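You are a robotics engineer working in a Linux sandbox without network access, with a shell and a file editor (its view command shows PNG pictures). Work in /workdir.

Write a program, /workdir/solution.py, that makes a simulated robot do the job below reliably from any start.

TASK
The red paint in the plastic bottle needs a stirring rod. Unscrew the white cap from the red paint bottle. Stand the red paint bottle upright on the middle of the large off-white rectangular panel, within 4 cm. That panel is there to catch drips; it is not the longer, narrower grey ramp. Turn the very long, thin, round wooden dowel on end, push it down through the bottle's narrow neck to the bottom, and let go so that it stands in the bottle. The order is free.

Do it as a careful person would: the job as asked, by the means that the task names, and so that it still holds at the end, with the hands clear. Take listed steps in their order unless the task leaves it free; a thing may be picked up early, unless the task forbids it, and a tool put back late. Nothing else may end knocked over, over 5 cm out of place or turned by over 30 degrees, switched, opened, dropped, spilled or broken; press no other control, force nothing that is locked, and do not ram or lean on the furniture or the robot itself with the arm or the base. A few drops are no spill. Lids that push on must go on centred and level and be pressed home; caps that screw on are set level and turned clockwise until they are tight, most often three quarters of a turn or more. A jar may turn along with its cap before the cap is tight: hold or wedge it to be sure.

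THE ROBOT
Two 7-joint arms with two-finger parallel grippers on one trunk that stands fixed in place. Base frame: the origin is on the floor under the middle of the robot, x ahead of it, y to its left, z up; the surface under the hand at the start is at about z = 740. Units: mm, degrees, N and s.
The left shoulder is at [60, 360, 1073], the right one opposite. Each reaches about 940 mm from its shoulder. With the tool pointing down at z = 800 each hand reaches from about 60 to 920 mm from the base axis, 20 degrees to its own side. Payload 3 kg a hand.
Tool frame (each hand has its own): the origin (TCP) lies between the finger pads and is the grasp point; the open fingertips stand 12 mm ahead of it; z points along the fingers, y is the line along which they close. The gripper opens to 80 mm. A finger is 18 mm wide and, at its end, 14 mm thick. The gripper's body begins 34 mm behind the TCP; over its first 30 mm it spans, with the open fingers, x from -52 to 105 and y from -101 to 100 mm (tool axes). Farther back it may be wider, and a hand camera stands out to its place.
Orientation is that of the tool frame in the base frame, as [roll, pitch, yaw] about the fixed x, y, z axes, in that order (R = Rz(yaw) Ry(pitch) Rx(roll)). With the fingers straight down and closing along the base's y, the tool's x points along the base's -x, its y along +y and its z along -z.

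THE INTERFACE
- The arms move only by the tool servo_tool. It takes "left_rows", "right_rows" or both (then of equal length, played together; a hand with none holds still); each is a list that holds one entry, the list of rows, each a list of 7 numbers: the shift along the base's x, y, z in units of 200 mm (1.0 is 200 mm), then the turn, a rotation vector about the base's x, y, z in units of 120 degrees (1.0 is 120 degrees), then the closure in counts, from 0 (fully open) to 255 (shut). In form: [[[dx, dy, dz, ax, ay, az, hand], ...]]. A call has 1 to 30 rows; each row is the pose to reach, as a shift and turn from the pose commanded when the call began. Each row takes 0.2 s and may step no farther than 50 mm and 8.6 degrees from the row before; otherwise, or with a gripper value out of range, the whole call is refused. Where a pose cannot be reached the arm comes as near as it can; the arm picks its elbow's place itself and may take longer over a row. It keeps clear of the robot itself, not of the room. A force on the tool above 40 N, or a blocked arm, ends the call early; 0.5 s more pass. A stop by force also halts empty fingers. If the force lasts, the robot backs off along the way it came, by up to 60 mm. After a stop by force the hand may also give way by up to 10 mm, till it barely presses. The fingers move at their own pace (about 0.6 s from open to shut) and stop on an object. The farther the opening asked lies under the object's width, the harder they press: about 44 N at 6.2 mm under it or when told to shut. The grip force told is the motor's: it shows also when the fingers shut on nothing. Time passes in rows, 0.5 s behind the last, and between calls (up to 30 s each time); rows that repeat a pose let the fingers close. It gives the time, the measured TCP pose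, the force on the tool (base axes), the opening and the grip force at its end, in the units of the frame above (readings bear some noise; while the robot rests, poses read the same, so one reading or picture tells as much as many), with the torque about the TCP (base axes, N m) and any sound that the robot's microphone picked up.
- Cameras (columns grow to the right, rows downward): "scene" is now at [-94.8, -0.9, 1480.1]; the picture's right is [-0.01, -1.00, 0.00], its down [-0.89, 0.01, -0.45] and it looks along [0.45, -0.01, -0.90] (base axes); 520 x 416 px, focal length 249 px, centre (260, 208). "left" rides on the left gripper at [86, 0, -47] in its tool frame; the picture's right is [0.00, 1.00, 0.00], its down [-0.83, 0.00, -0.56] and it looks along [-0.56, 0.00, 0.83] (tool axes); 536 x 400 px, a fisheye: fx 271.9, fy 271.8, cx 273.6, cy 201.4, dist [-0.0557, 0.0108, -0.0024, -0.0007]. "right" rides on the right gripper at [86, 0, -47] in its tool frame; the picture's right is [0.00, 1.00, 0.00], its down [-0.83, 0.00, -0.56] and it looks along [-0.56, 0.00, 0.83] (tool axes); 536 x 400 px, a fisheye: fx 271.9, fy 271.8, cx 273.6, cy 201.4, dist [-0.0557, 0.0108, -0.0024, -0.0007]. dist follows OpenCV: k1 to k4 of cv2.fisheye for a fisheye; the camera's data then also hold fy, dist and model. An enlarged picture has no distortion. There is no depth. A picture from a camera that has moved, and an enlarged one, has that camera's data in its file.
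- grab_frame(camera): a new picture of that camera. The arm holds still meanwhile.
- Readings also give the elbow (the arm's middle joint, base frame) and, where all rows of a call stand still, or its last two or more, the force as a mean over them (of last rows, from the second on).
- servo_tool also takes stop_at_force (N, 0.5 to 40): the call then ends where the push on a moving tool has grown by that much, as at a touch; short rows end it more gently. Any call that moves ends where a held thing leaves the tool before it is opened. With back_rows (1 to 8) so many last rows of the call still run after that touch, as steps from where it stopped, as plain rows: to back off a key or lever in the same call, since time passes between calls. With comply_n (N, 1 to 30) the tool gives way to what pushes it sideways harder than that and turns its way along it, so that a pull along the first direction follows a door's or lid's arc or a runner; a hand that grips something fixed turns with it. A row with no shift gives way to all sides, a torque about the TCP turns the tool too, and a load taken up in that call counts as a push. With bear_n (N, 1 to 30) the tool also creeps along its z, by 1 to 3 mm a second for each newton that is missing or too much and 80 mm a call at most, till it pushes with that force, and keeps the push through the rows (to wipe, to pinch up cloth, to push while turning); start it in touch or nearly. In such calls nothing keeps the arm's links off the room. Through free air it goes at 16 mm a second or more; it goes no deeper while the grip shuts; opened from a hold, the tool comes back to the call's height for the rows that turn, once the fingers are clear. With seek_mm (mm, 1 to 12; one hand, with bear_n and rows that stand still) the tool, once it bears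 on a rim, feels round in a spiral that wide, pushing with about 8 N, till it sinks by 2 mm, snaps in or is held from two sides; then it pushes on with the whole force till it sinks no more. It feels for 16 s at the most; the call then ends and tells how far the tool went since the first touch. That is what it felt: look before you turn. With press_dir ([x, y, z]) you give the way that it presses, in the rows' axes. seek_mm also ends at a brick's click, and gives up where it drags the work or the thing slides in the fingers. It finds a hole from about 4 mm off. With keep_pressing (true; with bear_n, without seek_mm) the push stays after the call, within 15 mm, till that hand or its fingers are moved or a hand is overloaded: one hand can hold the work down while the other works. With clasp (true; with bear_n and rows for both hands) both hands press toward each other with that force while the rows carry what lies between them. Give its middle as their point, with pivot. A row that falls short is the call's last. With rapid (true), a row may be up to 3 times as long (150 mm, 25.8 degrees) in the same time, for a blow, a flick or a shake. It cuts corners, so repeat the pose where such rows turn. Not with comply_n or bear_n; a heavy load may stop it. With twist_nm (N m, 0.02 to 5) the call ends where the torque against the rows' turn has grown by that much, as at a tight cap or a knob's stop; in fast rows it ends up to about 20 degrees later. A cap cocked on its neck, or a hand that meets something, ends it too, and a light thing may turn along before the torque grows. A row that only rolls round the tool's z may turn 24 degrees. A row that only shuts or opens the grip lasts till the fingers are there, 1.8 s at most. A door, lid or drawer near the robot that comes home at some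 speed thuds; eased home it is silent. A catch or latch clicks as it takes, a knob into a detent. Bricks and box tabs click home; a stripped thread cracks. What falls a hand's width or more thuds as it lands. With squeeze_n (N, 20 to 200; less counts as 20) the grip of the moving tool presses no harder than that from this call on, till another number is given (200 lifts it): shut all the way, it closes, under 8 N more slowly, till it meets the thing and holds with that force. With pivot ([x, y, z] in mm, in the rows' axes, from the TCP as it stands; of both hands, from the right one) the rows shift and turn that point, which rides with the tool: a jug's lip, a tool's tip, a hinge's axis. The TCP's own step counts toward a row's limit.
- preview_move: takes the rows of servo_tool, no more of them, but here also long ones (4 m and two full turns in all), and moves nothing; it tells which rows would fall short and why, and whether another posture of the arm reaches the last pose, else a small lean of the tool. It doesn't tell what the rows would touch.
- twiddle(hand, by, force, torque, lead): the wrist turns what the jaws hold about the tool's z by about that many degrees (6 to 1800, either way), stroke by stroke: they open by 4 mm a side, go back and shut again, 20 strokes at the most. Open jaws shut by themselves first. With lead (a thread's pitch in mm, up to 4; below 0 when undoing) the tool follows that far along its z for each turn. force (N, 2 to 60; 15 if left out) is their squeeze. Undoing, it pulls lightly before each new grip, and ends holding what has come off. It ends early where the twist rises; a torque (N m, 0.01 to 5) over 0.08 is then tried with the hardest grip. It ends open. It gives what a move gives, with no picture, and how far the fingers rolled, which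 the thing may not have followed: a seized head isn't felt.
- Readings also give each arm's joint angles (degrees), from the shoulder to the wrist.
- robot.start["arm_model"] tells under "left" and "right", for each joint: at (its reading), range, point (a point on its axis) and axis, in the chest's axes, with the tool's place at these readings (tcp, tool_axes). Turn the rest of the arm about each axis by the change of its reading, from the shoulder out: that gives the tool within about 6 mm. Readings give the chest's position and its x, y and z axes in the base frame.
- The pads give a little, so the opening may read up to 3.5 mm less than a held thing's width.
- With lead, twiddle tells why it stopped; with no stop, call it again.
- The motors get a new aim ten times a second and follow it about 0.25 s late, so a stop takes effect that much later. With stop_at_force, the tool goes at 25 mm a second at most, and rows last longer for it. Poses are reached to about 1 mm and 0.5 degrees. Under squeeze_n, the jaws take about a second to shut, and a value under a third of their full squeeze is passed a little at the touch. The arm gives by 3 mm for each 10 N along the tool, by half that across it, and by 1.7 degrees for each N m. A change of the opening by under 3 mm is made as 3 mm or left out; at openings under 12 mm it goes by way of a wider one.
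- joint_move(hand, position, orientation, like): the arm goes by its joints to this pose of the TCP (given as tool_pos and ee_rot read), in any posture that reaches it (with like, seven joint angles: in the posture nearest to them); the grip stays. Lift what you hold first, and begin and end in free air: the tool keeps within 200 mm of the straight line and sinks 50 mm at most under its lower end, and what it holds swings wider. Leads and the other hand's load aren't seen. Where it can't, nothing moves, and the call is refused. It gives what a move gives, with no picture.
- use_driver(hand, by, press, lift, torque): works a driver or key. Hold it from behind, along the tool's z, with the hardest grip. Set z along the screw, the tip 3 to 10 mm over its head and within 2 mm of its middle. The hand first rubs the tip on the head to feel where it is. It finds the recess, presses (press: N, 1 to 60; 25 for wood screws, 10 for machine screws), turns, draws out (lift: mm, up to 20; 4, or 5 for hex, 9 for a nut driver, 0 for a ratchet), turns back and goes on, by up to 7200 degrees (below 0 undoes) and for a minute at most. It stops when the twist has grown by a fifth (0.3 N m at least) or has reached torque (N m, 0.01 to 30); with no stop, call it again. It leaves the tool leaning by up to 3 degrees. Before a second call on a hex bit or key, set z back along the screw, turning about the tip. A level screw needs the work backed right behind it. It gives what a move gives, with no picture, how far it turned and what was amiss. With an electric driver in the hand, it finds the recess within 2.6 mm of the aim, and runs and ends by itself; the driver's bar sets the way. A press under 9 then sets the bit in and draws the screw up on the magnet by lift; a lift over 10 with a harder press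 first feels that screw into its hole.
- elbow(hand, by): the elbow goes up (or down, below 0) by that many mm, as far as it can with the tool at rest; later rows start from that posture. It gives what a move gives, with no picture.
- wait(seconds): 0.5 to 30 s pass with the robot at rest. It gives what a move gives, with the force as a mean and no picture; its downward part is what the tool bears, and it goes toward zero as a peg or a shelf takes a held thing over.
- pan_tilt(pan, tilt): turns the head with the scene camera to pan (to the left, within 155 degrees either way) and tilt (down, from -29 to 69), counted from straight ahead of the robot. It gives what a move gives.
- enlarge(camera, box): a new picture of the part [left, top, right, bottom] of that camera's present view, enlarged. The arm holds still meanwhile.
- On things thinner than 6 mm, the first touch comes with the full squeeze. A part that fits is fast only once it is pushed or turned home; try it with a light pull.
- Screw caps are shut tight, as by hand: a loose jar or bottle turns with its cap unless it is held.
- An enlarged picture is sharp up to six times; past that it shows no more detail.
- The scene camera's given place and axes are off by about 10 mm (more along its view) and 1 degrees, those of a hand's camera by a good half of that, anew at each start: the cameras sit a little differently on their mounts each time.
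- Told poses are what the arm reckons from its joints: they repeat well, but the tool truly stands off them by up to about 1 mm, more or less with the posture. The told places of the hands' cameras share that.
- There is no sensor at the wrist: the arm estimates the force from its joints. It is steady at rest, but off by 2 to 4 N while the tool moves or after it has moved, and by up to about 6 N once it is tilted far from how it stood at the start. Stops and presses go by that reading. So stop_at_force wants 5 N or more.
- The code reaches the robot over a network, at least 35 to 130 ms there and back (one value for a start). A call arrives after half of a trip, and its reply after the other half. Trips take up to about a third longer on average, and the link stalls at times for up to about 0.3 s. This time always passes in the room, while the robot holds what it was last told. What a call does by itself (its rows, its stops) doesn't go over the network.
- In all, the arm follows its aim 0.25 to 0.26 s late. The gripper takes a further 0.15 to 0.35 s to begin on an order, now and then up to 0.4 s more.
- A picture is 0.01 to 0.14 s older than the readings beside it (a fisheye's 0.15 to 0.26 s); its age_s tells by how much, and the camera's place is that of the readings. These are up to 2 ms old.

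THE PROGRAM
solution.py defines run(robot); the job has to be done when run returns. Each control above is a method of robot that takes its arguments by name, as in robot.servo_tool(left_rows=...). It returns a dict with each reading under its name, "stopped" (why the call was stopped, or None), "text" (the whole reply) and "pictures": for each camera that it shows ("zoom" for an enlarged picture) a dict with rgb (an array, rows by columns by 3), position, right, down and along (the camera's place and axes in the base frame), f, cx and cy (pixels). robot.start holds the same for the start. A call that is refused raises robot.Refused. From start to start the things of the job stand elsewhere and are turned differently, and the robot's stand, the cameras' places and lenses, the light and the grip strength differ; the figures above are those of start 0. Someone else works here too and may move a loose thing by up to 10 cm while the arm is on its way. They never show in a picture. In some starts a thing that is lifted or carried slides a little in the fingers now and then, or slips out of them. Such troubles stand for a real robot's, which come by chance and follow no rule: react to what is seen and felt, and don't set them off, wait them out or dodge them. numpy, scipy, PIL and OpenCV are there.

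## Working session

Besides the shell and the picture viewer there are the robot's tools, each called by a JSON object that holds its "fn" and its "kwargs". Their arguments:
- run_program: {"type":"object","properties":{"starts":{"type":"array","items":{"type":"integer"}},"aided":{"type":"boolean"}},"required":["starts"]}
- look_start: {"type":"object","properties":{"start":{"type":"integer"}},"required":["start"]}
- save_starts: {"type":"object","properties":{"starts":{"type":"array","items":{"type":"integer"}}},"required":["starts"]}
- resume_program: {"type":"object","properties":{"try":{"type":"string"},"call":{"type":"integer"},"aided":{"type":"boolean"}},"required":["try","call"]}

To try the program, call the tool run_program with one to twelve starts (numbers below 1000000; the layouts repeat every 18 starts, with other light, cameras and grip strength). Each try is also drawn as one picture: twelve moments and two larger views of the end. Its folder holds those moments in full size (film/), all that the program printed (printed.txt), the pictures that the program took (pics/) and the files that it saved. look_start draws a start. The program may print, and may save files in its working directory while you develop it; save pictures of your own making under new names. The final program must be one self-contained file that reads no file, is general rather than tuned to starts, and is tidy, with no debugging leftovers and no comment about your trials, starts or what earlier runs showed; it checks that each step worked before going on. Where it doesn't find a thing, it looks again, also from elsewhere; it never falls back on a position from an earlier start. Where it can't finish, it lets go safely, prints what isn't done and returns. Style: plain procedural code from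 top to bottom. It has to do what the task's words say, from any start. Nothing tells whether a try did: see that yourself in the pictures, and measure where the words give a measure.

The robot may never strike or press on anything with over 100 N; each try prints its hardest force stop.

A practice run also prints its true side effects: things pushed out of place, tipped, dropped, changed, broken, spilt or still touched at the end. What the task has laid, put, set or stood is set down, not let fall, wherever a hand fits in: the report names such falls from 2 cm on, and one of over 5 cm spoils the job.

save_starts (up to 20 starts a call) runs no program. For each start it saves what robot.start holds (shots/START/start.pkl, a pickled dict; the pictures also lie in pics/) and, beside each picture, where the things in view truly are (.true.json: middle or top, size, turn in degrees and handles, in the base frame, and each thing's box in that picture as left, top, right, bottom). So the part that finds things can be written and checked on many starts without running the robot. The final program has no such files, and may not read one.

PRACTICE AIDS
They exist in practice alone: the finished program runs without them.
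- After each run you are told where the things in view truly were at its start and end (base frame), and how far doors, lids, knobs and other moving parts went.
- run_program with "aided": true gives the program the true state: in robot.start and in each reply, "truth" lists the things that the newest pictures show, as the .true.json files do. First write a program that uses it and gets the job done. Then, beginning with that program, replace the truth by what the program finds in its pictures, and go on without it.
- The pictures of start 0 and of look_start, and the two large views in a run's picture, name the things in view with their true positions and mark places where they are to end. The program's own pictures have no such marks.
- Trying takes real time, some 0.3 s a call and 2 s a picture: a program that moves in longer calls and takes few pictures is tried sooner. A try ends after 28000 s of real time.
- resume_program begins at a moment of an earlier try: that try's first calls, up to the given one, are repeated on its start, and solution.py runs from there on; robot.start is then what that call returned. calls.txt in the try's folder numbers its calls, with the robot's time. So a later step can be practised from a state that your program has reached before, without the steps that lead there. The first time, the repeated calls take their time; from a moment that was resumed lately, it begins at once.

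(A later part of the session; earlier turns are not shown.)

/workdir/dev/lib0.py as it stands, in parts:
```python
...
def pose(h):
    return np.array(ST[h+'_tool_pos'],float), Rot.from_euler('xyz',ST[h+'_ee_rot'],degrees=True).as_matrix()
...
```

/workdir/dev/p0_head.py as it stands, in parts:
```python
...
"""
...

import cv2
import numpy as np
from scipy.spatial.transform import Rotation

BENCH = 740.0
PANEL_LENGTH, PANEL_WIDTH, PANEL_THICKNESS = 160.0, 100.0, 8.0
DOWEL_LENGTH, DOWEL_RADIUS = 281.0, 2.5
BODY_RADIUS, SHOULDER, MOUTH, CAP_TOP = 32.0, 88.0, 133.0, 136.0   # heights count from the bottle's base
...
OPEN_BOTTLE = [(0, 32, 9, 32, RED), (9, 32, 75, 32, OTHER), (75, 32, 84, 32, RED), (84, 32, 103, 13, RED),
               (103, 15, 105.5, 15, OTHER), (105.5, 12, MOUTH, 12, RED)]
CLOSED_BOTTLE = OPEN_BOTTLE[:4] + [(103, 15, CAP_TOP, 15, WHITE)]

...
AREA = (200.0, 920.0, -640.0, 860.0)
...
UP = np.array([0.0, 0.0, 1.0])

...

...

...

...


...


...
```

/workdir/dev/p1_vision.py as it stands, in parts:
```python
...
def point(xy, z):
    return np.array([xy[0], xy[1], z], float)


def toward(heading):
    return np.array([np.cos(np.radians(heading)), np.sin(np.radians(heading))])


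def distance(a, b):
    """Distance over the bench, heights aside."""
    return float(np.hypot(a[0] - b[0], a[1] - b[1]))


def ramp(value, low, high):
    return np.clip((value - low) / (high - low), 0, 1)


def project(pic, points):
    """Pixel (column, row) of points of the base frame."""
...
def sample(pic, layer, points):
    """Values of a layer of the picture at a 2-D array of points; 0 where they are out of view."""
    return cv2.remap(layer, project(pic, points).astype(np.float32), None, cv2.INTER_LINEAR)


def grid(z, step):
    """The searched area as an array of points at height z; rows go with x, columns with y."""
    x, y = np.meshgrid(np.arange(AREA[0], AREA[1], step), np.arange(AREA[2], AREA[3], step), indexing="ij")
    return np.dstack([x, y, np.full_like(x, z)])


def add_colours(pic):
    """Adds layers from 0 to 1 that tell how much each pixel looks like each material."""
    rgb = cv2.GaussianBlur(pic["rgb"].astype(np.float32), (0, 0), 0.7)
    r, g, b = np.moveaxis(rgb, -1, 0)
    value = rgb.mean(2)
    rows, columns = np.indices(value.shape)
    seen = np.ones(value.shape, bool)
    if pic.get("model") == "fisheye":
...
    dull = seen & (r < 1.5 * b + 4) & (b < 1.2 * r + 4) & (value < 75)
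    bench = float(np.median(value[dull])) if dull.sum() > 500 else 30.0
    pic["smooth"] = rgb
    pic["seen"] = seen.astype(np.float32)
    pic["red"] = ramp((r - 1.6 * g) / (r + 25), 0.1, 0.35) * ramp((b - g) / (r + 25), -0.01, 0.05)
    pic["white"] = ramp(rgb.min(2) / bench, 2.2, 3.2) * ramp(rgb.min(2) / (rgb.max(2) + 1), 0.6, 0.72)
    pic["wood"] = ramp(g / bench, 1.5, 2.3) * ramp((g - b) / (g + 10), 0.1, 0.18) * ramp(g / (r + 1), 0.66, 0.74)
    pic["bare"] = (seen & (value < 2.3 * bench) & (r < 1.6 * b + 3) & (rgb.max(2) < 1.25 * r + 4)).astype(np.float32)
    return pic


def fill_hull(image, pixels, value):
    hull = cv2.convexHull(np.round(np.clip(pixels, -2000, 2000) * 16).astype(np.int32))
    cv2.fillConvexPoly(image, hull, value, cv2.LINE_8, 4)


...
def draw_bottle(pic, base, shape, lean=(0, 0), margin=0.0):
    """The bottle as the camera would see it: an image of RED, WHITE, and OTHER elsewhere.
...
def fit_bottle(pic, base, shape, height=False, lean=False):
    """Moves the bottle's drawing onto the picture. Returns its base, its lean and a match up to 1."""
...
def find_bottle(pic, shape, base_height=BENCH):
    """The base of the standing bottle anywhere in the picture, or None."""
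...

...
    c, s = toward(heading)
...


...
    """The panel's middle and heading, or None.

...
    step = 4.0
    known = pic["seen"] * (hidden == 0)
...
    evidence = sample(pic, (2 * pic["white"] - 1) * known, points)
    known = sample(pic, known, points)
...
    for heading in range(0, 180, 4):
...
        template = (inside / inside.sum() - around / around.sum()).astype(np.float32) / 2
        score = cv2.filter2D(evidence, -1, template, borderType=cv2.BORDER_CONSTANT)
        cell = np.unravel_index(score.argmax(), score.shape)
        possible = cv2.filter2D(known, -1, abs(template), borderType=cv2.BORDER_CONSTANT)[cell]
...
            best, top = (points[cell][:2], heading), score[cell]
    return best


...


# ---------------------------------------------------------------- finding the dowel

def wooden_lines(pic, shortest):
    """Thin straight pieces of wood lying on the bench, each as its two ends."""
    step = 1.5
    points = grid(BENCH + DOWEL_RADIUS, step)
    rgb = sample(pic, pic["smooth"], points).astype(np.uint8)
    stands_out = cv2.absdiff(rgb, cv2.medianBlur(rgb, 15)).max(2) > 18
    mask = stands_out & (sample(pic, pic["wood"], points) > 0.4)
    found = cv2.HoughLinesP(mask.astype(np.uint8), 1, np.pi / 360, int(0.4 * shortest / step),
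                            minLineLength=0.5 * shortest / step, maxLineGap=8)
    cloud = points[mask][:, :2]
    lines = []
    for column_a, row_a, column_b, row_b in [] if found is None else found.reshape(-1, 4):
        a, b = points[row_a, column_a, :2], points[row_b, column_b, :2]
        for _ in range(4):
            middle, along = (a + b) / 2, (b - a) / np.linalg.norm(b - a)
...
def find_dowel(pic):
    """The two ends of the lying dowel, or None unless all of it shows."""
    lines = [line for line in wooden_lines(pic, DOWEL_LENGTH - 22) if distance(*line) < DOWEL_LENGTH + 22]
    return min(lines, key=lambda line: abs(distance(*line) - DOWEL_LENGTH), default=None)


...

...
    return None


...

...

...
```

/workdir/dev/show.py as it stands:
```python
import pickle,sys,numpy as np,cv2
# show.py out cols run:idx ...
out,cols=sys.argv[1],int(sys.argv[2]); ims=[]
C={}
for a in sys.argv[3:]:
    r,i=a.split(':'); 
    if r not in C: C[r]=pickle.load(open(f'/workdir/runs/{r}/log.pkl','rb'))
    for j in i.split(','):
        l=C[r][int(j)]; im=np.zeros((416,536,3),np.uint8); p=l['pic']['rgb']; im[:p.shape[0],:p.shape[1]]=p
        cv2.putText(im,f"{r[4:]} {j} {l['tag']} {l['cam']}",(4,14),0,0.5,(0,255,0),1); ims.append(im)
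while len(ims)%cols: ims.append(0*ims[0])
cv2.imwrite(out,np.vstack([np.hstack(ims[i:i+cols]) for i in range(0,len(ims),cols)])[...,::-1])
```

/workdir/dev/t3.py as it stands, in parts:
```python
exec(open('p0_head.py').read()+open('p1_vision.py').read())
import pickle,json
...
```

View /tmp/a.png

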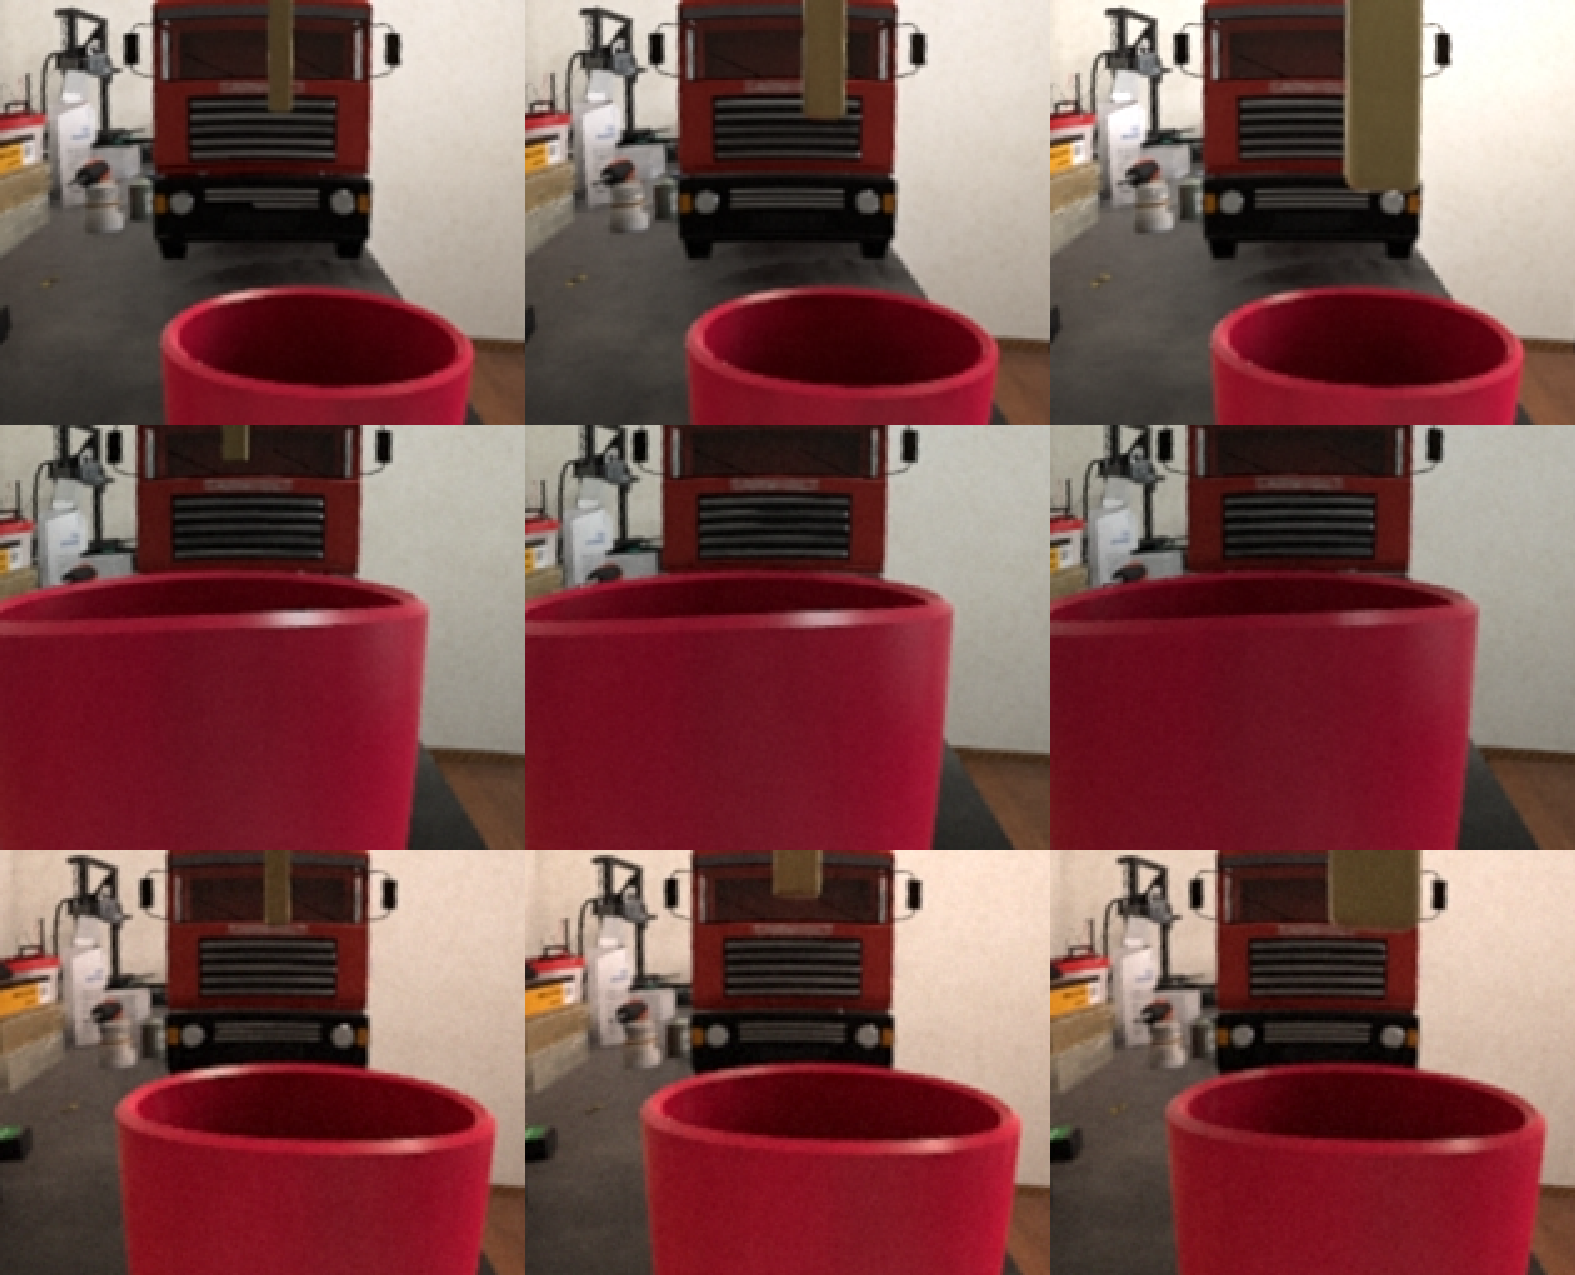

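```bash
cd /workdir/dev
python3 - <<'E'
s=open('p0_head.py').read()
s=s.replace("import cv2\nimport numpy as np\n","from types import SimpleNamespace\n\nimport cv2\nimport numpy as np\n")
s=s[:s.index("# The part of the bench that is searched")]+'''# The part of the bench that is searched, and the part where both arms reach well: x from, x to, y from, y to.
AREA = (200.0, 920.0, -640.0, 860.0)
SHARED = (390.0, 580.0, -90.0, 160.0)
MAP_STEP = 2.0
UP = np.array([0.0, 0.0, 1.0])

# Places from which each hand looks down on the bench, and the headings from which it looks at the cap.
VIEW_HEIGHT = 1165.0
VIEWS = {"left": [(390, 400), (470, 200), (450, 620), (320, 300)],
         "right": [(390, -150), (470, -40), (470, -300), (320, -220)]}
CAP_HEADINGS = {"left": (215, 170, 125), "right": (145, 190, 235)}
RIGHT_SHOULDER, RIGHT_REACH = (60.0, -360.0), 750.0

# Heights of the grasp point above the bottle's base, and of the carried bottle above the bench.
HOVER, CARRY_GRIP, TWIST_GRIP, BODY_GRIP = 175.0, 121.0, 129.0, 58.0
CARRY_HEIGHT = 25.0
FINGERTIP = 12.0

# The room that a step needs, as discs: (map, toward the hand's heading, to its left, radius).
BOTTLE_ROOM = [("specks", 0, 0, 40), ("specks", -55, 0, 38), ("tall", -65, 0, 108), ("tall", -170, 0, 70)]
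CAP_ROOM = [("specks", 0, 0, 38), ("things", 0, 35, 22), ("things", 0, -35, 22), ("tall", 0, 0, 55),
            ("tall", 90, 0, 35)]
PICK_ROOM = [("things", 0, 25, 16), ("things", 0, -25, 16), ("tall", 0, 78, 32), ("tall", 0, -78, 32),
             ("tall", 85, 0, 30), ("tall", -25, 0, 36)]

# The hand with its wrist, as boxes in the tool's axes: (x from, x to, y from, y to, z from, z to).
HAND_BOXES = [(-14, 14, -58, 58, -36, 14), (-26, 26, -106, 106, -105, -30), (-56, 110, -34, 34, -110, -34),
              (-56, 75, -60, 60, -200, -100)]


class Setback(Exception):
    """A step did not come out as it should."""


def expect(condition, trouble):
    if not condition:
        raise Setback(trouble)
'''
open('p0_head.py','w').write(s)

s=open('p1_vision.py').read()
s=s.replace('''        seen = np.hypot(columns - pic["cx"], rows - pic["cy"]) < 0.94 * pic["f"]
''','''        # The rim of the lens and the hand's own fingers show nothing of the bench.
        seen = (np.hypot(columns - pic["cx"], rows - pic["cy"]) < 0.94 * pic["f"]) & (rows < 258)
''')
s=s.replace('''sample(pic, pic["wood"] * pic["seen"], points)''','''sample(pic, pic["wood"], points)''')
a=s.index("def find_panel"); b=s.index("# ---------------------------------------------------------------- finding the dowel")
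s=s[:a]+'''def beyond_panel(x, y, heading):
    """How far points lie outside a panel with its middle at the origin; below 0 inside."""
    c, s = toward(heading)
    return np.maximum(abs(c * x + s * y) - PANEL_LENGTH / 2, abs(c * y - s * x) - PANEL_WIDTH / 2)


def find_panel(pic, hidden, least):
    """The panel's middle and heading, or None.

    hidden marks pixels where something may cover it; least is the share of it that has to show."""
    step = 4.0
    known = pic["seen"] * (hidden == 0)
    points = grid(BENCH + PANEL_THICKNESS, step)
    evidence = sample(pic, (2 * pic["white"] - 1) * known, points)
    known = sample(pic, known, points)
    x, y = np.mgrid[-27:28, -27:28] * step
    best, top = None, least
    for heading in range(0, 180, 4):
        out = beyond_panel(x, y, heading)
        inside, around = ramp(-out, 0, step), ramp(out, 0, step) * (out < 14)
        template = (inside / inside.sum() - around / around.sum()).astype(np.float32) / 2
        score = cv2.filter2D(evidence, -1, template, borderType=cv2.BORDER_CONSTANT)
        cell = np.unravel_index(score.argmax(), score.shape)
        possible = cv2.filter2D(known, -1, abs(template), borderType=cv2.BORDER_CONSTANT)[cell]
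        if score[cell] > max(top, 0.75 * possible):
            best, top = (points[cell][:2], heading), score[cell]
    return best


def find_whole_panel(pic):
    return find_panel(pic, pic["red"] > 0.5, 0.7)


'''+s[b:]
s+='''

def find_hanging_dowel(pic, empty):
    """Heading and slope from the level left camera to the dowel's lowest visible point, or None.

    empty is the same view without the dowel."""
    slope, heading = np.mgrid[0.3:-0.8:-0.004, 215:325:0.2]
    points = pic["position"] + np.dstack([*toward(heading), slope])
    now, before = sample(pic, pic["smooth"], points), sample(pic, empty["smooth"], points)
    gain = np.median(now[before > 20] / before[before > 20])
    r, g, b = np.moveaxis(now, -1, 0)
    mask = (abs(now - gain * before).max(2) > 12) & (g > 1.15 * b) & (g > 0.7 * r) & (g > 30)
    mask = cv2.morphologyEx(mask.astype(np.uint8), cv2.MORPH_OPEN, np.ones((5, 5), np.uint8))
    mask = cv2.morphologyEx(mask, cv2.MORPH_CLOSE, np.ones((15, 1), np.uint8))
    count, labels, stats, _ = cv2.connectedComponentsWithStats(mask)
    for blob in 1 + np.argsort(-stats[1:, cv2.CC_STAT_HEIGHT]):
        rows, columns = np.nonzero(labels == blob)
        top, width = rows.min(), len(rows) / stats[blob, cv2.CC_STAT_HEIGHT]
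        hangs_from_above = now[max(top - 12, 0), columns[0]].max() < 15
        if hangs_from_above and rows.max() - top > 12 and 5 < width < 60:
            low = rows > rows.max() - 25
            return heading[rows[low], columns[low]].mean(), slope[rows.max(), 0]
    return None


# ---------------------------------------------------------------- free room on the bench

def map_bench(views, low_places):
    """Distances to the nearest speck, thing and possibly tall thing, for each cell of the searched area.

    views pairs pictures with a mask of pixels to leave out; low_places lists discs (middle, radius)
    where nothing tall stands."""
    points = grid(BENCH, MAP_STEP)
    taken, known = np.zeros((2, *points.shape[:2]), bool)
    for pic, left_out in views:
        taken |= sample(pic, pic["seen"] * (1 - pic["bare"]) * (left_out == 0), points) > 0.5
        known |= sample(pic, pic["seen"], points) > 0.5
    _, labels, stats, _ = cv2.connectedComponentsWithStats(taken.astype(np.uint8))
    specks = taken & (stats[labels, cv2.CC_STAT_AREA] * MAP_STEP ** 2 > 30)
    things = cv2.morphologyEx(taken.astype(np.uint8), cv2.MORPH_OPEN, np.ones((5, 5), np.uint8)) > 0
    tall = things.copy()
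    for middle, radius in low_places:
        tall &= np.linalg.norm(points[..., :2] - middle[:2], axis=2) > radius
    return {name: MAP_STEP * cv2.distanceTransform((known & ~mask).astype(np.uint8), cv2.DIST_L2, 5)
            for name, mask in (("specks", specks), ("things", things), ("tall", tall))}


def spare_room(maps, places, heading, needs):
    """By how much a hand with this heading stays clear at each place; below 0 where it does not fit."""
    spare = np.inf
    for name, ahead, aside, radius in needs:
        middles = places + ahead * toward(heading) + aside * toward(heading + 90)
        cells = np.round((middles - (AREA[0], AREA[2])) / MAP_STEP).astype(int)
        cells = np.clip(cells, 0, np.array(maps[name].shape) - 1)
        spare = np.minimum(spare, maps[name][cells[:, 0], cells[:, 1]] - radius)
    return spare


def choose_place(maps, bounds, wish, needs):
    """The place within bounds that has room to spare and lies nearest to the wish."""
    places = np.mgrid[bounds[0]:bounds[1]:5, bounds[2]:bounds[3]:5].reshape(2, -1).T
    spare = spare_room(maps, places, 270, needs)
    best = np.argmax(np.minimum(spare, 18) - 0.12 * np.linalg.norm(places - wish, axis=1))
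    expect(spare[best] > -15, "there is no clear place on the bench")
    return places[best]
'''
open('p1_vision.py','w').write(s)
E
cat > p2_motion.py <<'E'


# ---------------------------------------------------------------- moving and looking

def attitude(heading, dip):
    (c, s), (level, down) = toward(heading), toward(dip)
    x, z = np.array([c * down, s * down, level]), np.array([c * level, s * level, -down])
    return Rotation.from_matrix(np.c_[x, np.cross(z, x), z])


def position(job, hand):
    return np.array(job.reading[hand + "_tool_pos"], float)


def orientation(job, hand):
    return Rotation.from_euler("xyz", job.reading[hand + "_ee_rot"], degrees=True)


def gap(job, hand):
    return job.reading[hand + "_finger_gap"]


def start_job(robot):
    """Everything the program keeps track of. For each arm that is the pose it was last told to take."""
    job = SimpleNamespace(robot=robot, reading=robot.start, arms={}, bottle=None, panel=None, dowel=None,
                          maps=None, spot=None, cap=None)
    for hand in ("left", "right"):
        x = orientation(job, hand).apply([1, 0, 0])
        job.arms[hand] = SimpleNamespace(
            position=position(job, hand), orientation=orientation(job, hand), closure=0,
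            heading=np.degrees(np.arctan2(x[1], x[0])) % 360, dip=90.0,
            camera_error=None,   # how far off the hand's camera places things, in the tool's axes
            rest=None,           # while it holds something: its height with that thing on the bench
            way_back=[])         # while it holds the dowel: the poses that lead back to where that lay
    return job


def move(job, hand, target, heading=None, dip=None, speed=45.0, guard=None):
    """Moves a hand along a straight line, at up to speed mm a row.

    With a guard (N) the move may end at a touch, and tells whether it did; any other stop is a setback."""
    arm = job.arms[hand]
    start = np.r_[arm.position, arm.heading, arm.dip]
    change = np.r_[target, arm.heading if heading is None else heading, arm.dip if dip is None else dip] - start
    steps = max(np.linalg.norm(change[:3]) / speed, np.linalg.norm(change[3:]) / 7.5, 1.0)
    steps *= 1 if guard else np.pi / 2
    calls = int(np.ceil(steps / 30))
    shares = np.linspace(0, 1, int(np.ceil(steps / calls)) + 1)
    shares = shares if guard else (1 - np.cos(np.pi * shares)) / 2
    options = {"stop_at_force": guard} if guard else {}
    for call in range(calls):
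        poses = start + np.outer(call + shares, change / calls)
        turns = Rotation.concatenate([attitude(*pose[3:]) for pose in poses])
        rows = np.c_[(poses[:, :3] - arm.position) / 200,
                     (turns * arm.orientation.inv()).as_rotvec(degrees=True) / 120]
        rows = [row + [arm.closure] for row in rows[1:].tolist()]
        job.reading = job.robot.servo_tool(**{hand + "_rows": [rows]}, **options)
        arm.position, arm.orientation, (arm.heading, arm.dip) = poses[-1, :3], turns[-1], poses[-1, 3:]
        stopped = job.reading["stopped"]
        misses = np.degrees((turns * orientation(job, hand).inv()).magnitude())
        if stopped or np.linalg.norm(position(job, hand) - arm.position) > 10 or misses[-1] > 5:
            arm.position, arm.orientation = position(job, hand), orientation(job, hand)
            arm.heading, arm.dip = poses[misses.argmin(), 3:]
            expect(stopped, f"the {hand} hand does not reach its place")
            expect("left the tool" not in stopped, f"the {hand} hand lost what it held")
            expect(guard, f"the {hand} hand met something")
            return True
    return False


def grip(job, hand, opening):
    arm = job.arms[hand]
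    arm.closure = int(round(255 * (1 - min(opening, 80) / 80)))
    job.reading = job.robot.servo_tool(**{hand + "_rows": [[[0, 0, 0, 0, 0, 0, arm.closure]]]})


def grasp(job, hand, width, rest, what):
    """Shuts the hand on a thing of this width, which rests on the bench with the hand at that height."""
    grip(job, hand, 0)
    expect(width - 4 < gap(job, hand) < width + 2.5 and gap(job, hand) > 1.5, f"the hand missed the {what}")
    job.arms[hand].rest = rest


def release(job, hand):
    """Loosens the grip first, so that the thing settles between the fingers, then opens."""
    width = gap(job, hand)
    grip(job, hand, width + 5)
    grip(job, hand, width + 24)
    job.arms[hand].rest, job.arms[hand].way_back = None, []


def touch_down(job, hand, expected):
    """Lowers the hand till two stops in a row agree. Returns its height above the expected one."""
    xy = job.arms[hand].position[:2]
    if job.arms[hand].position[2] > expected + 10:
        move(job, hand, point(xy, expected + 7), speed=4, guard=7)
    last = np.inf
    for _ in range(8):
        touched = move(job, hand, point(xy, expected - 14), speed=1.6, guard=5)
        height = position(job, hand)[2]
        if not touched or last - height < 1:
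            break
        last = height
    return height - expected


def withdraw(job, hand):
    """Takes the open hand back the way its fingers point, and up."""
    arm = job.arms[hand]
    if arm.dip > 45:
        move(job, hand, point(arm.position, max(arm.position[2], BENCH + HOVER)), speed=30)
    elif arm.position[2] < 1080:
        back = point(-toward(arm.heading), 0)
        move(job, hand, arm.position + 60 * back + 10 * UP, speed=20)
        move(job, hand, point(arm.position + 30 * back, 1090), dip=40)


def let_go(job, hand):
    """Sets down whatever the hand holds, opens it and takes it clear."""
    arm = job.arms[hand]
    while arm.way_back and gap(job, hand) > 1.5:
        move(job, hand, *arm.way_back.pop(), speed=30)
    if arm.rest is not None and gap(job, hand) > 1.5:
        touch_down(job, hand, arm.rest)
    if arm.closure > 0:
        release(job, hand)
    withdraw(job, hand)


def look(job, hand):
    """A new picture of a hand's camera, with the camera's known error taken out."""
    pic = dict(job.robot.grab_frame(camera=hand)["pictures"][hand])
    error = job.arms[hand].camera_error
    pic["position"] = np.array(pic["position"]) - (0 if error is None else orientation(job, hand).apply(error))
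    return add_colours(pic)


def look_down(job, hand, place):
    """A picture from high above this place."""
    arm = job.arms[hand]
    if arm.position[2] < 1040:
        move(job, hand, point(arm.position, 1060))
    move(job, hand, point(place, VIEW_HEIGHT), 180, 90)
    return look(job, hand)


def search(job, hands, finder, what, first=None):
    """Looks down from one place after another till finder finds something. Returns that and the picture."""
    for hand in hands:
        for place in ([] if first is None else [first]) + VIEWS[hand]:
            pic = look_down(job, hand, place)
            found = finder(pic)
            if found is not None:
                return found, pic
        move(job, hand, point(VIEWS[hand][0], VIEW_HEIGHT))
    raise Setback(f"the {what} is not to be seen")


def look_from_head(job, target, reach):
    """An enlarged picture of the head's camera that shows reach mm around the target."""
    camera = job.robot.start["pictures"]["scene"]
    sight = target - camera["position"]
    job.robot.pan_tilt(pan=float(np.degrees(np.arctan2(sight[1], sight[0]))),
                       tilt=float(np.degrees(np.arctan2(-sight[2], np.hypot(*sight[:2])))))
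    half = camera["f"] * reach / np.linalg.norm(sight)
    box = [camera["cx"] - 1.25 * half, camera["cy"] - half, camera["cx"] + 1.25 * half, camera["cy"] + half]
    reply = job.robot.enlarge(camera="scene", box=[int(round(edge)) for edge in box])
    return add_colours(dict(reply["pictures"]["zoom"]))


def draw_arm(job, hand, pic, image):
    """Marks in image the pixels that this hand and its forearm may cover."""
    def corners(box):
        return np.array(np.meshgrid(box[:2], box[2:4], box[4:])).reshape(3, -1).T

    for box in HAND_BOXES:
        fill_hull(image, project(pic, position(job, hand) + orientation(job, hand).apply(corners(box))), 1)
    wrist = position(job, hand) + orientation(job, hand).apply([30, 0, -230])
    around = corners((-85, 85) * 3)
    fill_hull(image, project(pic, np.r_[wrist + around, job.reading[hand + "_elbow"] + around]), 1)
    return image
E
cat > p3_job.py <<'E'


# ---------------------------------------------------------------- the bench

def find_closed_bottle(pic):
    return find_bottle(pic, CLOSED_BOTTLE)


def floor_at(job, place):
    """The height that a thing stands on at this place."""
    middle, heading = job.panel
    return BENCH + PANEL_THICKNESS * (beyond_panel(*(place[:2] - middle), heading) < 0)


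def survey(job):
    """Finds the three things and chooses the spot where the bottle is to be opened."""
    views, bottles = [], []
    for hand in ("left", "right"):
        pic = look_down(job, hand, VIEWS[hand][0])
        base = find_closed_bottle(pic)
        bottles += [] if base is None else [(distance(base, pic["position"]), base)]
        views.append((pic, 0 if base is None else draw_bottle(pic, base, CLOSED_BOTTLE, margin=7)))
    (left, _), (right, _) = views
    job.panel = (find_whole_panel(left) or find_whole_panel(right)
                 or search(job, ("left", "right"), find_whole_panel, "panel")[0])
    job.dowel = find_dowel(right) or search(job, ("right", "left"), find_dowel, "dowel")[0]
    job.bottle = (min(bottles, key=lambda seen: seen[0])[1] if bottles
                  else search(job, ("right", "left"), find_closed_bottle, "bottle")[0])
    job.maps = map_bench(views, [(job.panel[0], 120)])
    job.spot = choose_place(job.maps, SHARED, (480, 40), BOTTLE_ROOM)


# ---------------------------------------------------------------- moving the bottle

def measure_camera(job, hand, base):
    """Sees the bottle from three headings, which parts the camera's error from the bottle's place."""
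    arm = job.arms[hand]
    blocks, places = [], []
    for heading in CAP_HEADINGS[hand]:
        move(job, hand, base + HOVER * UP, heading)
        seen, _, match = fit_bottle(look(job, hand), base, CLOSED_BOTTLE, height=True)
        expect(match > 0.55, "the bottle is no longer under the hand")
        blocks.append(np.c_[np.eye(3)[:, :2], orientation(job, hand).as_matrix()])
        places.append(seen - base[2] * UP)
    blocks, places = np.vstack(blocks), np.concatenate(places)
    solution = np.linalg.lstsq(blocks, places, rcond=None)[0]
    misfit = (blocks @ solution - places).reshape(3, 3)
    expect(abs(misfit[:, :2]).max() < 2 and abs(solution[2:]).max() < 25, "the bottle moved while it was measured")
    arm.camera_error = solution[2:]
    return point(solution, base[2])


def see_bottle(job, hand, shape, within):
    """Updates the place of the standing bottle from close by; it has to be about where it was."""
    base, _, match = fit_bottle(look(job, hand), job.bottle, shape)
    moved = distance(base, job.bottle)
    if match > 0.5:
        job.bottle = base
    expect(match > 0.5 and moved < within, "the bottle is not where it was")


def hover_over_cap(job, hand):
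    """Brings the open hand over the cap from above, and measures where the bottle stands."""
    arm = job.arms[hand]
    grip(job, hand, 80)
    heading = CAP_HEADINGS[hand][0 if arm.camera_error is None else -1]
    move(job, hand, point(arm.position, max(arm.position[2], 1000)))
    move(job, hand, point(job.bottle, 1000), heading, 90)
    base = find_closed_bottle(look(job, hand))
    if base is None:
        job.bottle = search(job, (hand,), find_closed_bottle, "bottle")[0]
        raise Setback("the bottle has been moved")
    job.bottle = point(base, floor_at(job, base))
    if arm.camera_error is None:
        job.bottle = measure_camera(job, hand, job.bottle)
    else:
        move(job, hand, job.bottle + HOVER * UP)
        see_bottle(job, hand, CLOSED_BOTTLE, 15)


def carry(job, hand, shape, target):
    """Takes the held bottle just clear of the bench to above the target, watching it in the fingers."""
    arm = job.arms[hand]
    for _ in range(20):
        hold = job.bottle - arm.position
        way = target[:2] - job.bottle[:2]
        if job.bottle[2] < BENCH + CARRY_HEIGHT - 6:
            way *= 0
        elif np.linalg.norm(way) < 3:
            return
        way /= max(np.ceil(np.linalg.norm(way) / 75), 1)
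        move(job, hand, point(job.bottle[:2] + way, BENCH + CARRY_HEIGHT) - hold, speed=16)
        base, job.lean, match = fit_bottle(look(job, hand), arm.position + hold, shape, height=True, lean=True)
        job.bottle = base if match > 0.45 else arm.position + hold
        arm.rest = BENCH + arm.position[2] - job.bottle[2]
        expect(match > 0.45 and gap(job, hand) > 20, "the bottle slipped out of the fingers")
    raise Setback("the bottle keeps sliding in the fingers")


def set_down(job, hand, floor):
    """Lowers the held bottle onto this height and lets go of it."""
    above = touch_down(job, hand, job.arms[hand].rest - BENCH + floor)
    job.bottle = point(job.bottle, floor + above)
    expect(abs(above) < 5, "the bottle does not stand where it should")
    job.bottle[2] = floor
    release(job, hand)


def bring_bottle(job):
    """Carries the bottle by its cap to the spot, with the right hand if that reaches it."""
    hand = "right" if distance(job.bottle, RIGHT_SHOULDER) < RIGHT_REACH else "left"
    other = "left" if hand == "right" else "right"
    if job.arms[other].position[2] < 1100:
        look_down(job, other, VIEWS[other][0])
    hover_over_cap(job, hand)
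    if distance(job.bottle, job.spot) > 12:
        move(job, hand, job.bottle + HOVER * UP)
        move(job, hand, job.bottle + CARRY_GRIP * UP, speed=14)
        see_bottle(job, hand, CLOSED_BOTTLE, 4)
        grasp(job, hand, 30, BENCH + CARRY_GRIP, "cap")
        carry(job, hand, CLOSED_BOTTLE, job.spot)
        set_down(job, hand, BENCH)
        grip(job, hand, 80)
        withdraw(job, hand)
    if hand == "left":
        look_down(job, hand, VIEWS[hand][0])
        hover_over_cap(job, "right")
    else:
        see_bottle(job, hand, CLOSED_BOTTLE, 15)
    expect(distance(job.bottle, job.spot) < 20, "the bottle is not at the spot")


def take_by_body(job, eye, shape):
    """The left hand comes in level from the left and shuts on the bottle; eye is the hand that watches."""
    grip(job, "left", 80)
    move(job, "left", point(job.bottle + (0, 200, 0), 1080), 270, 55)
    move(job, "left", job.bottle + (0, 130, 160), 270, 0)
    move(job, "left", job.bottle + (0, 70, BODY_GRIP + 12), speed=30)
    see_bottle(job, eye, shape, 12)
    move(job, "left", job.bottle + (0, 50, BODY_GRIP + 10), speed=15)
    move(job, "left", job.bottle + (0, 0, BODY_GRIP + 10), speed=12)
    move(job, "left", job.bottle + BODY_GRIP * UP, speed=8)
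    grasp(job, "left", 2 * BODY_RADIUS, BENCH + BODY_GRIP, "bottle")
    see_bottle(job, eye, shape, 5)


def hold_bottle(job):
    bring_bottle(job)
    take_by_body(job, "right", CLOSED_BOTTLE)


# ---------------------------------------------------------------- the cap

def neck_shows(job):
    """Whether the left camera sees the bare neck. The bottle's known place then tells that camera's error."""
    arm = job.arms["left"]
    base, _, match = fit_bottle(look(job, "left"), job.bottle, OPEN_BOTTLE, height=True)
    if match > 0.72:
        known = 0 if arm.camera_error is None else arm.camera_error
        arm.camera_error = known + orientation(job, "left").inv().apply(base - job.bottle)
    return match > 0.72


def unscrew_cap(job):
    """Turns the cap anticlockwise stroke by stroke, till it follows a light pull, and lifts it off."""
    move(job, "right", job.bottle + HOVER * UP, 235, 90)
    grip(job, "right", 60)
    place = job.bottle + TWIST_GRIP * UP
    for _ in range(14):
        move(job, "right", place, 235, speed=12)
        grasp(job, "right", 30, None, "cap")
        place = place + 0.8 * UP
        move(job, "right", place, 305)
        before = position(job, "right")[2]
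        move(job, "right", place + 5 * UP, speed=3)
        if position(job, "right")[2] - before > 3.4:
            move(job, "right", place + 38 * UP, speed=8)
            expect(gap(job, "right") > 20, "the cap slipped out of the fingers")
            return
        move(job, "right", place)
        grip(job, "right", 42)
    raise Setback("the cap does not come off")


def put_cap_down(job):
    x, y = job.bottle[:2]
    job.cap = choose_place(job.maps, (x - 120, x + 120, y - 200, y - 104), (x - 20, y - 110), CAP_ROOM)
    rest = BENCH + TWIST_GRIP - 108
    move(job, "right", point(job.cap, job.arms["right"].position[2]), 270, speed=30)
    job.arms["right"].rest = rest
    move(job, "right", point(job.cap, rest + 10), speed=30)
    touch_down(job, "right", rest)
    release(job, "right")
    withdraw(job, "right")


def remove_cap(job):
    if not neck_shows(job):
        unscrew_cap(job)
        put_cap_down(job)
        expect(neck_shows(job), "the cap is still on the bottle")


# ---------------------------------------------------------------- the dowel

def choose_dowel_grip(job, pic):
    """The place, heading and distance from the dowel's middle of a grip with room for the hand.

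    The hand heads for the nearer end, which becomes the top."""
    maps = map_bench([(pic, 0)], [(job.panel[0], 120)] + ([] if job.cap is None else [(job.cap, 45)]))
    middle = np.mean(job.dowel, 0)
    offsets = np.arange(20.0, 105.0, 5.0)
    choices = []
    for end in job.dowel:
        heading = 100 + (np.degrees(np.arctan2(*(end - middle)[::-1])) - 100) % 360
        if heading < 400:
            places = middle + np.outer(offsets, toward(heading))
            spare = spare_room(maps, places, heading, PICK_ROOM)
            scores = np.minimum(spare, 10) - 0.2 * abs(offsets - 50) - 0.02 * heading
            best = scores.argmax()
            choices.append((scores[best], places[best], heading, offsets[best]))
    score, *choice = max(choices, key=lambda choice: choice[0])
    expect(score > -45, "there is no room for the hand at the dowel")
    return choice


def see_dowel(job, place, heading, offset, within):
    """Place and heading of the grip by a close look at the dowel's nearer end; it must not have moved."""
    end = place + (DOWEL_LENGTH / 2 - offset) * toward(heading)
    ends = [pair for a, b in wooden_lines(look(job, "right"), 60) for pair in ((a, b), (b, a))
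            if (a - b) @ toward(heading) > 0.97 * distance(a, b)]
    expect(ends, "the dowel is not where it was")
    near, far = min(ends, key=lambda pair: distance(pair[0], end))
    heading += (np.degrees(np.arctan2(*(near - far)[::-1])) - heading + 180) % 360 - 180
    seen = near - (DOWEL_LENGTH / 2 - offset) * toward(heading)
    expect(distance(seen, place) < within, "the dowel is not where it was")
    return seen, heading


def pick_dowel(job):
    """Pinches the dowel with the fingertips on the bench. Returns the length below the grip."""
    arm = job.arms["right"]
    above = np.mean(job.dowel, 0) - (40, 0)
    job.dowel, pic = search(job, ("right",), find_dowel, "dowel", above)
    place, heading, offset = choose_dowel_grip(job, pic)
    rest = BENCH + FINGERTIP
    grip(job, "right", 30)
    move(job, "right", point(place, 1020), heading)
    move(job, "right", point(place, 880))
    place, heading = see_dowel(job, place, heading, offset, 25)
    move(job, "right", point(place, rest + 14), heading, speed=25)
    place, heading = see_dowel(job, place, heading, offset, 8)
    move(job, "right", point(place, rest + 9), heading, speed=10)
    expect(abs(touch_down(job, "right", rest)) < 3, "the fingers do not reach the bench")
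    see_dowel(job, place, heading, offset, 7)
    grasp(job, "right", 2 * DOWEL_RADIUS, rest, "dowel")
    arm.way_back = [(point(place, rest + 25), heading, 90)]
    return DOWEL_LENGTH / 2 + offset


def go_on_with_dowel(job, target, heading, dip, speed=30):
    """Moves the hand with the dowel, and notes the way back."""
    arm = job.arms["right"]
    arm.way_back.append((arm.position, arm.heading, arm.dip))
    move(job, "right", target, heading, dip, speed=speed)
    expect(gap(job, "right") > 1.5, "the dowel slipped out of the fingers")


def measure_tip(job, empty, tip):
    """Hangs the dowel left and right of the neck, in the left camera's view.

    tip is where its lower end should be, from the hand; returns where it is."""
    eye, home = empty["position"], job.arms["right"].position
    ahead = np.degrees(np.arctan2(*(job.bottle - eye)[1::-1]))
    sights = []
    for side in (-1, 1):
        station = point(eye[:2] + 125 * toward(ahead + 31 * side), job.bottle[2] + MOUTH - 18)
        move(job, "right", station - tip, speed=25)
        sight = find_hanging_dowel(look(job, "left"), empty)
        expect(sight, "the dowel's lower end is not to be seen")
        sights.append((eye - position(job, "right"), *sight))
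        move(job, "right", home, speed=25)
    (a, heading_a, slope_a), (b, heading_b, slope_b) = sights
    reach_a, reach_b = np.linalg.solve(np.c_[toward(heading_a), -toward(heading_b)], (b - a)[:2])
    return point(a[:2] + reach_a * toward(heading_a), min(a[2] + reach_a * slope_a, b[2] + reach_b * slope_b))


def insert_dowel(job):
    """Turns the dowel on end, pushes it down to the bottle's bottom and lets go."""
    arm = job.arms["right"]
    grip(job, "right", 80)
    length = pick_dowel(job)
    empty = look(job, "left")
    pinch = np.array([0, FINGERTIP - DOWEL_RADIUS, 0])
    tip = pinch - length * UP
    mouth = job.bottle + MOUTH * UP
    beside = mouth + (0, -105, 15)
    move(job, "right", point(arm.position, BENCH + 40), speed=8)
    go_on_with_dowel(job, point(arm.position, 930), arm.heading, 90)
    go_on_with_dowel(job, point(beside, 980), 90, 75)
    go_on_with_dowel(job, beside - tip, 90, 0)

    tip = measure_tip(job, empty, tip)
    dip = np.degrees(np.arctan2(tip[1] - pinch[1], -tip[2]))
    expect(abs(dip) < 25 and abs(tip[0]) < 15 and tip[2] < -150, "the dowel has shifted in the fingers")
    tip = (attitude(90, dip) * attitude(90, 0).inv()).apply(tip)
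    go_on_with_dowel(job, beside - tip, 90, dip)
    go_on_with_dowel(job, mouth + 15 * UP - tip, 90, dip, speed=20)
    arm.way_back.append((arm.position, 90, dip))
    above = touch_down(job, "right", job.bottle[2] + 3.5 - tip[2])
    expect(abs(above) < 6 and gap(job, "right") > 1.5, "the dowel did not reach the bottle's bottom")
    release(job, "right")
    withdraw(job, "right")
    expect(dowel_stands(job, empty), "the dowel does not stand in the bottle")


def dowel_stands(job, empty):
    """Whether the left camera sees the dowel rise out of the neck."""
    sight = find_hanging_dowel(look(job, "left"), empty)
    if sight is None:
        return False
    reach = distance(empty["position"], job.bottle)
    low = empty["position"] + reach * point(toward(sight[0]), sight[1])
    return distance(low, job.bottle) < 12 and abs(low[2] - job.bottle[2] - MOUTH) < 8


# ---------------------------------------------------------------- the panel

def see_panel_from_head(job):
    """The panel under or near the carried bottle, whose known place tells the head camera's error."""
    pic = look_from_head(job, point(job.bottle, BENCH + 30), 210)
    seen = find_bottle(pic, OPEN_BOTTLE, job.bottle[2])
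    if seen is None:
        return None
    pic["position"] = pic["position"] + job.bottle - seen
    hidden = draw_arm(job, "left", pic, draw_bottle(pic, job.bottle, OPEN_BOTTLE, margin=5))
    return find_panel(pic, hidden, 0.25)


def see_from_above(job):
    """Finds the panel and the open bottle anew, with the left hand high above them."""
    def find_both(pic):
        base = find_bottle(pic, OPEN_BOTTLE, floor_at(job, job.bottle))
        if base is None:
            return None
        panel = find_panel(pic, draw_bottle(pic, base, OPEN_BOTTLE, margin=5), 0.5)
        return panel and (base, panel)

    above = (job.bottle[:2] + job.panel[0]) / 2 - (60, 0)
    (base, job.panel), _ = search(job, ("left",), find_both, "upright bottle with the panel", above)
    job.bottle = point(base, floor_at(job, base))


def place_bottle(job):
    """Stands the bottle on the panel's middle, and checks that from above."""
    if job.arms["left"].rest is None:
        see_from_above(job)
        take_by_body(job, "left", OPEN_BOTTLE)
    for _ in range(3):
        carry(job, "left", OPEN_BOTTLE, job.panel[0])
        job.panel = see_panel_from_head(job) or job.panel
        if distance(job.bottle, job.panel[0]) < 20:
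            break
    carry(job, "left", OPEN_BOTTLE, job.panel[0])
    set_down(job, "left", BENCH + PANEL_THICKNESS)
    withdraw(job, "left")
    see_from_above(job)
    expect(distance(job.bottle, job.panel[0]) < 25, "the bottle is not on the panel's middle")


# ---------------------------------------------------------------- the job

# What is to be done, how, which hands let go before another attempt, and how many attempts there are.
STEPS = [("finding the things", survey, (), 2),
         ("taking hold of the bottle", hold_bottle, ("left", "right"), 6),
         ("taking off the cap", remove_cap, ("right",), 3),
         ("standing the dowel in the bottle", insert_dowel, ("right",), 6),
         ("standing the bottle on the panel", place_bottle, ("left",), 5)]


def free_hands(job, hands):
    for hand in hands:
        for _ in range(3):
            try:
                let_go(job, hand)
                break
            except (Setback, job.robot.Refused):
                continue


def attempt(job, step, hands, attempts):
    """Does a step, starting it afresh after a setback. Returns the last trouble if it never works."""
    for _ in range(attempts):
        try:
            step(job)
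            return None
        except (Setback, job.robot.Refused) as setback:
            trouble = str(setback)
            print(f"Setback: {trouble}.")
            free_hands(job, hands)
    return trouble


def run(robot):
    job = start_job(robot)
    for number, (_, step, hands, attempts) in enumerate(STEPS):
        trouble = attempt(job, step, hands, attempts)
        if trouble:
            free_hands(job, ("right", "left"))
            print(f"Stopped, as {trouble}. Not done: {', '.join(name for name, *_ in STEPS[number:])}.")
            return
    print("The open bottle stands on the panel with the dowel in it.")
E
cat > dbg.py <<'E'


# ======== development logging (not part of the program) ========
import pickle as _pk, traceback as _tb, time as _time, inspect as _ins
np.set_printoptions(precision=1, suppress=True, linewidth=200)
_LOG = []; _TXT = []; _JOB = []
def _f(v):
    if isinstance(v, (tuple, list)): return '(' + ', '.join(_f(x) for x in v) + ')'
    if isinstance(v, (float, np.floating)): return '%.2f' % v
    if isinstance(v, dict): return '{}'
    if isinstance(v, SimpleNamespace): return ''
    if isinstance(v, np.ndarray) and v.size > 8: return '[..]'
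    return str(v)
def _say(*a): _TXT.append('%6.1f ' % (_JOB[0].reading['t'] if _JOB else 0) + ' '.join(map(str, a)))
def _wrap(name, args=True):
    fn = globals()[name]
    def w(*a, **k):
        try: r = fn(*a, **k)
        except Exception as e:
            _say(name, 'RAISED', e); raise
        _say(name, _f([x for x in a if not (name=='fit_bottle' and isinstance(x,list))]) if args else '', '->', _f(r), '<', _ins.stack()[1].function); return r
    globals()[name] = w
for _n in 'fit_bottle find_panel find_dowel find_hanging_dowel choose_place touch_down measure_camera choose_dowel_grip see_dowel measure_tip see_panel_from_head neck_shows dowel_stands'.split(): _wrap(_n, _n in ('fit_bottle', 'touch_down', 'measure_tip', 'see_dowel'))
_start_job = start_job
def start_job(robot):
    job = _start_job(robot); _JOB[:] = [job]; return job
_add = add_colours
def add_colours(pic):
    job = _JOB[0]; st = _ins.stack()
    _LOG.append(dict(tag=st[2].function + '<' + st[3].function, cam='', pic=dict(pic), st={k: v for k, v in job.reading.items() if k not in ('pictures', 'arm_model')}, bottle=job.bottle, truth=_R[0].truth))
    _say('PIC', len(_LOG) - 1, _LOG[-1]['tag'], _R[0].brief())
    return _add(pic)
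class _Spy:
    def __init__(s, robot): s.r = robot; s.start = robot.start; s.Refused = robot.Refused; s.truth = None
    def brief(s):
        return ' '.join('%s%s t%s' % (t['name'].split()[-1], t['centre'], t.get('tilt')) for t in s.truth or [] if t['name'] in ('red paint bottle', 'lid', 'wooden dowel', 'spare floor panel'))
    def __getattr__(s, n):
        def call(**k):
            r = getattr(s.r, n)(**k); s.truth = r.get('truth')
            if n == 'servo_tool':
                h = 'left' if 'left_rows' in k else 'right'
                extra = [l for l in r['text'].split('\n') if 'reach' in l]
                _TXT.append('%6.1f   %s %s F%s gap %s q %s %s %s' % (r['t'], h[0], r[h + '_tool_pos'], r[h + '_ft_force'], r[h + '_finger_gap'], ' '.join('%d' % v for v in r[h + '_joint angles']), (r['stopped'] or '')[:110], extra or ''))
                snd = [l for l in r['text'].split('\n') if 'sound' in l or 'heard' in l]
                if snd: _TXT.append('   SOUND %s' % snd)
            return r
        return call
_R = []
_run = run
_print = print
def print(*a):
    _say('PRINT', *a); _print('%.0f' % _JOB[0].reading['t'], *a)
def run(robot):
    _R[:] = [_Spy(robot)]
    try: _run(_R[0])
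    except Exception: _TXT.append(_tb.format_exc()); raise
    finally:
        _say('errors', [_f(a.camera_error) for a in _JOB[0].arms.values()])
        _pk.dump(_LOG, open('log.pkl', 'wb')); open('trace.txt', 'w').write('\n'.join(_TXT) + '\n')
E
cat > build.sh <<'E'
#!/bin/bash
cd /workdir/dev; cat p0_head.py p1_vision.py p2_motion.py p3_job.py > clean.py
if [ "$1" = clean ]; then cp clean.py ../solution.py; else cat clean.py dbg.py > ../solution.py; fi
python3 -m pyflakes clean.py 2>/dev/null; python3 -c "import ast;ast.parse(open('/workdir/solution.py').read())"; wc -l clean.py
E
chmod +x build.sh; ./build.sh
cat > t4.py <<'E'
exec(open('clean.py').read())
import pickle
np.set_printoptions(precision=1,suppress=True,linewidth=170)
ims=[]
for s in (1,4,13,15):
    L=pickle.load(open(f'../runs/012_start{s}/log.pkl','rb'))
    views=[]
    for l in L[:2]:
        p=add_colours(l['pic']); b=find_closed_bottle(p); views.append((p,0 if b is None else draw_bottle(p,b,CLOSED_BOTTLE,margin=7)))
    P=find_whole_panel(views[0][0]) or find_whole_panel(views[1][0])
    print(s,P,find_dowel(views[1][0]))
    if P is None: continue
    maps=map_bench(views,[(P[0],120)])
    im=np.dstack([(maps[k]==0)*200 for k in('specks','things','tall')]).astype(np.uint8); ims.append(im)
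    for l in L:
        if l['tag'] in('side_grip','neck'):
            p=add_colours(l['pic']); T={t['name']:t for t in l['truth']}
            print(l['tag'],fit_bottle(p,np.array(T['red paint bottle']['centre'])-[0,0,66.5],OPEN_BOTTLE,height=True)[2])
    E=[l for l in L if l['cam']=='left' and l['tag'] in('dowel_up','dowel_near','dowel_over')]
    print([find_hanging_dowel(add_colours(l['pic']),add_colours(E[0]['pic'])) for l in E[1:]])
cv2.imwrite('/tmp/a.png',np.vstack([np.hstack(ims[:2]),np.hstack(ims[-2:])]))
E
python3 t4.py
```

```text
935 clean.py
1 (array([468., 436.]), 116) (array([ 331.2, -341.9]), array([471.2, -99.8]))
side_grip 0.6957613985870694
neck 0.8798225727695613
[(np.float64(266.213707165109), np.float64(-0.01200000000000001)), (np.float64(264.245178335535), np.float64(-0.128))]
4 (array([424., 108.]), 104) (array([ 384.8, -393.3]), array([ 522.8, -152.7]))
side_grip 0.7419069504126251
neck 0.9201365283525504
[None, None]
13 (array([480., 484.]), 40) (array([ 422.5, -288.4]), array([562.6, -49.6]))
side_grip 0.5124483667378705
neck 0.22388957205688945
[(np.float64(272.8308411214953), np.float64(-0.09600000000000003)), (np.float64(269.9134199134199), np.float64(-0.09600000000000003))]
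15 (array([464., 440.]), 72) (array([ 423. , -400.4]), array([ 565.1, -149. ]))
side_grip 0.6320045058639029
neck 0.9084143471902402
[None, (np.float64(264.7067357512953), np.float64(0.06))]
```

```bash
cd /workdir/dev; sed -i "s/print(l\['tag'\],fit_bottle(p,np.array(T\['red paint bottle'\]\['centre'\])-\[0,0,66.5\],OPEN_BOTTLE,height=True)\[2\])/tb=np.array(T['red paint bottle']['centre'])-[0,0,66.5]; r=fit_bottle(p,tb,OPEN_BOTTLE,height=True); print(l['tag'],r[0]-tb,r[2])/" t4.py; python3 t4.py | grep -E "side_grip|neck"; wc -l p*.py
```

```text
side_grip [ 14.9 -23.7 -70.5] 0.6957613985870694
neck [-4.3 -2.  -8.1] 0.8798225727695613
side_grip [  2.6  38.  -14.3] 0.7419069504126251
neck [4.9 9.3 7.8] 0.9201365283525504
side_grip [ -1.8 -31.6 -55.6] 0.5124483667378705
neck [  5.1 -16.2 -28.8] 0.22388957205688945
side_grip [ -2.1  35.3 -18.7] 0.6320045058639029
neck [-3.7  4.8 -0.5] 0.9084143471902402
   63 p0_head.py
  279 p1_vision.py
  181 p2_motion.py
  412 p3_job.py
  935 total
```

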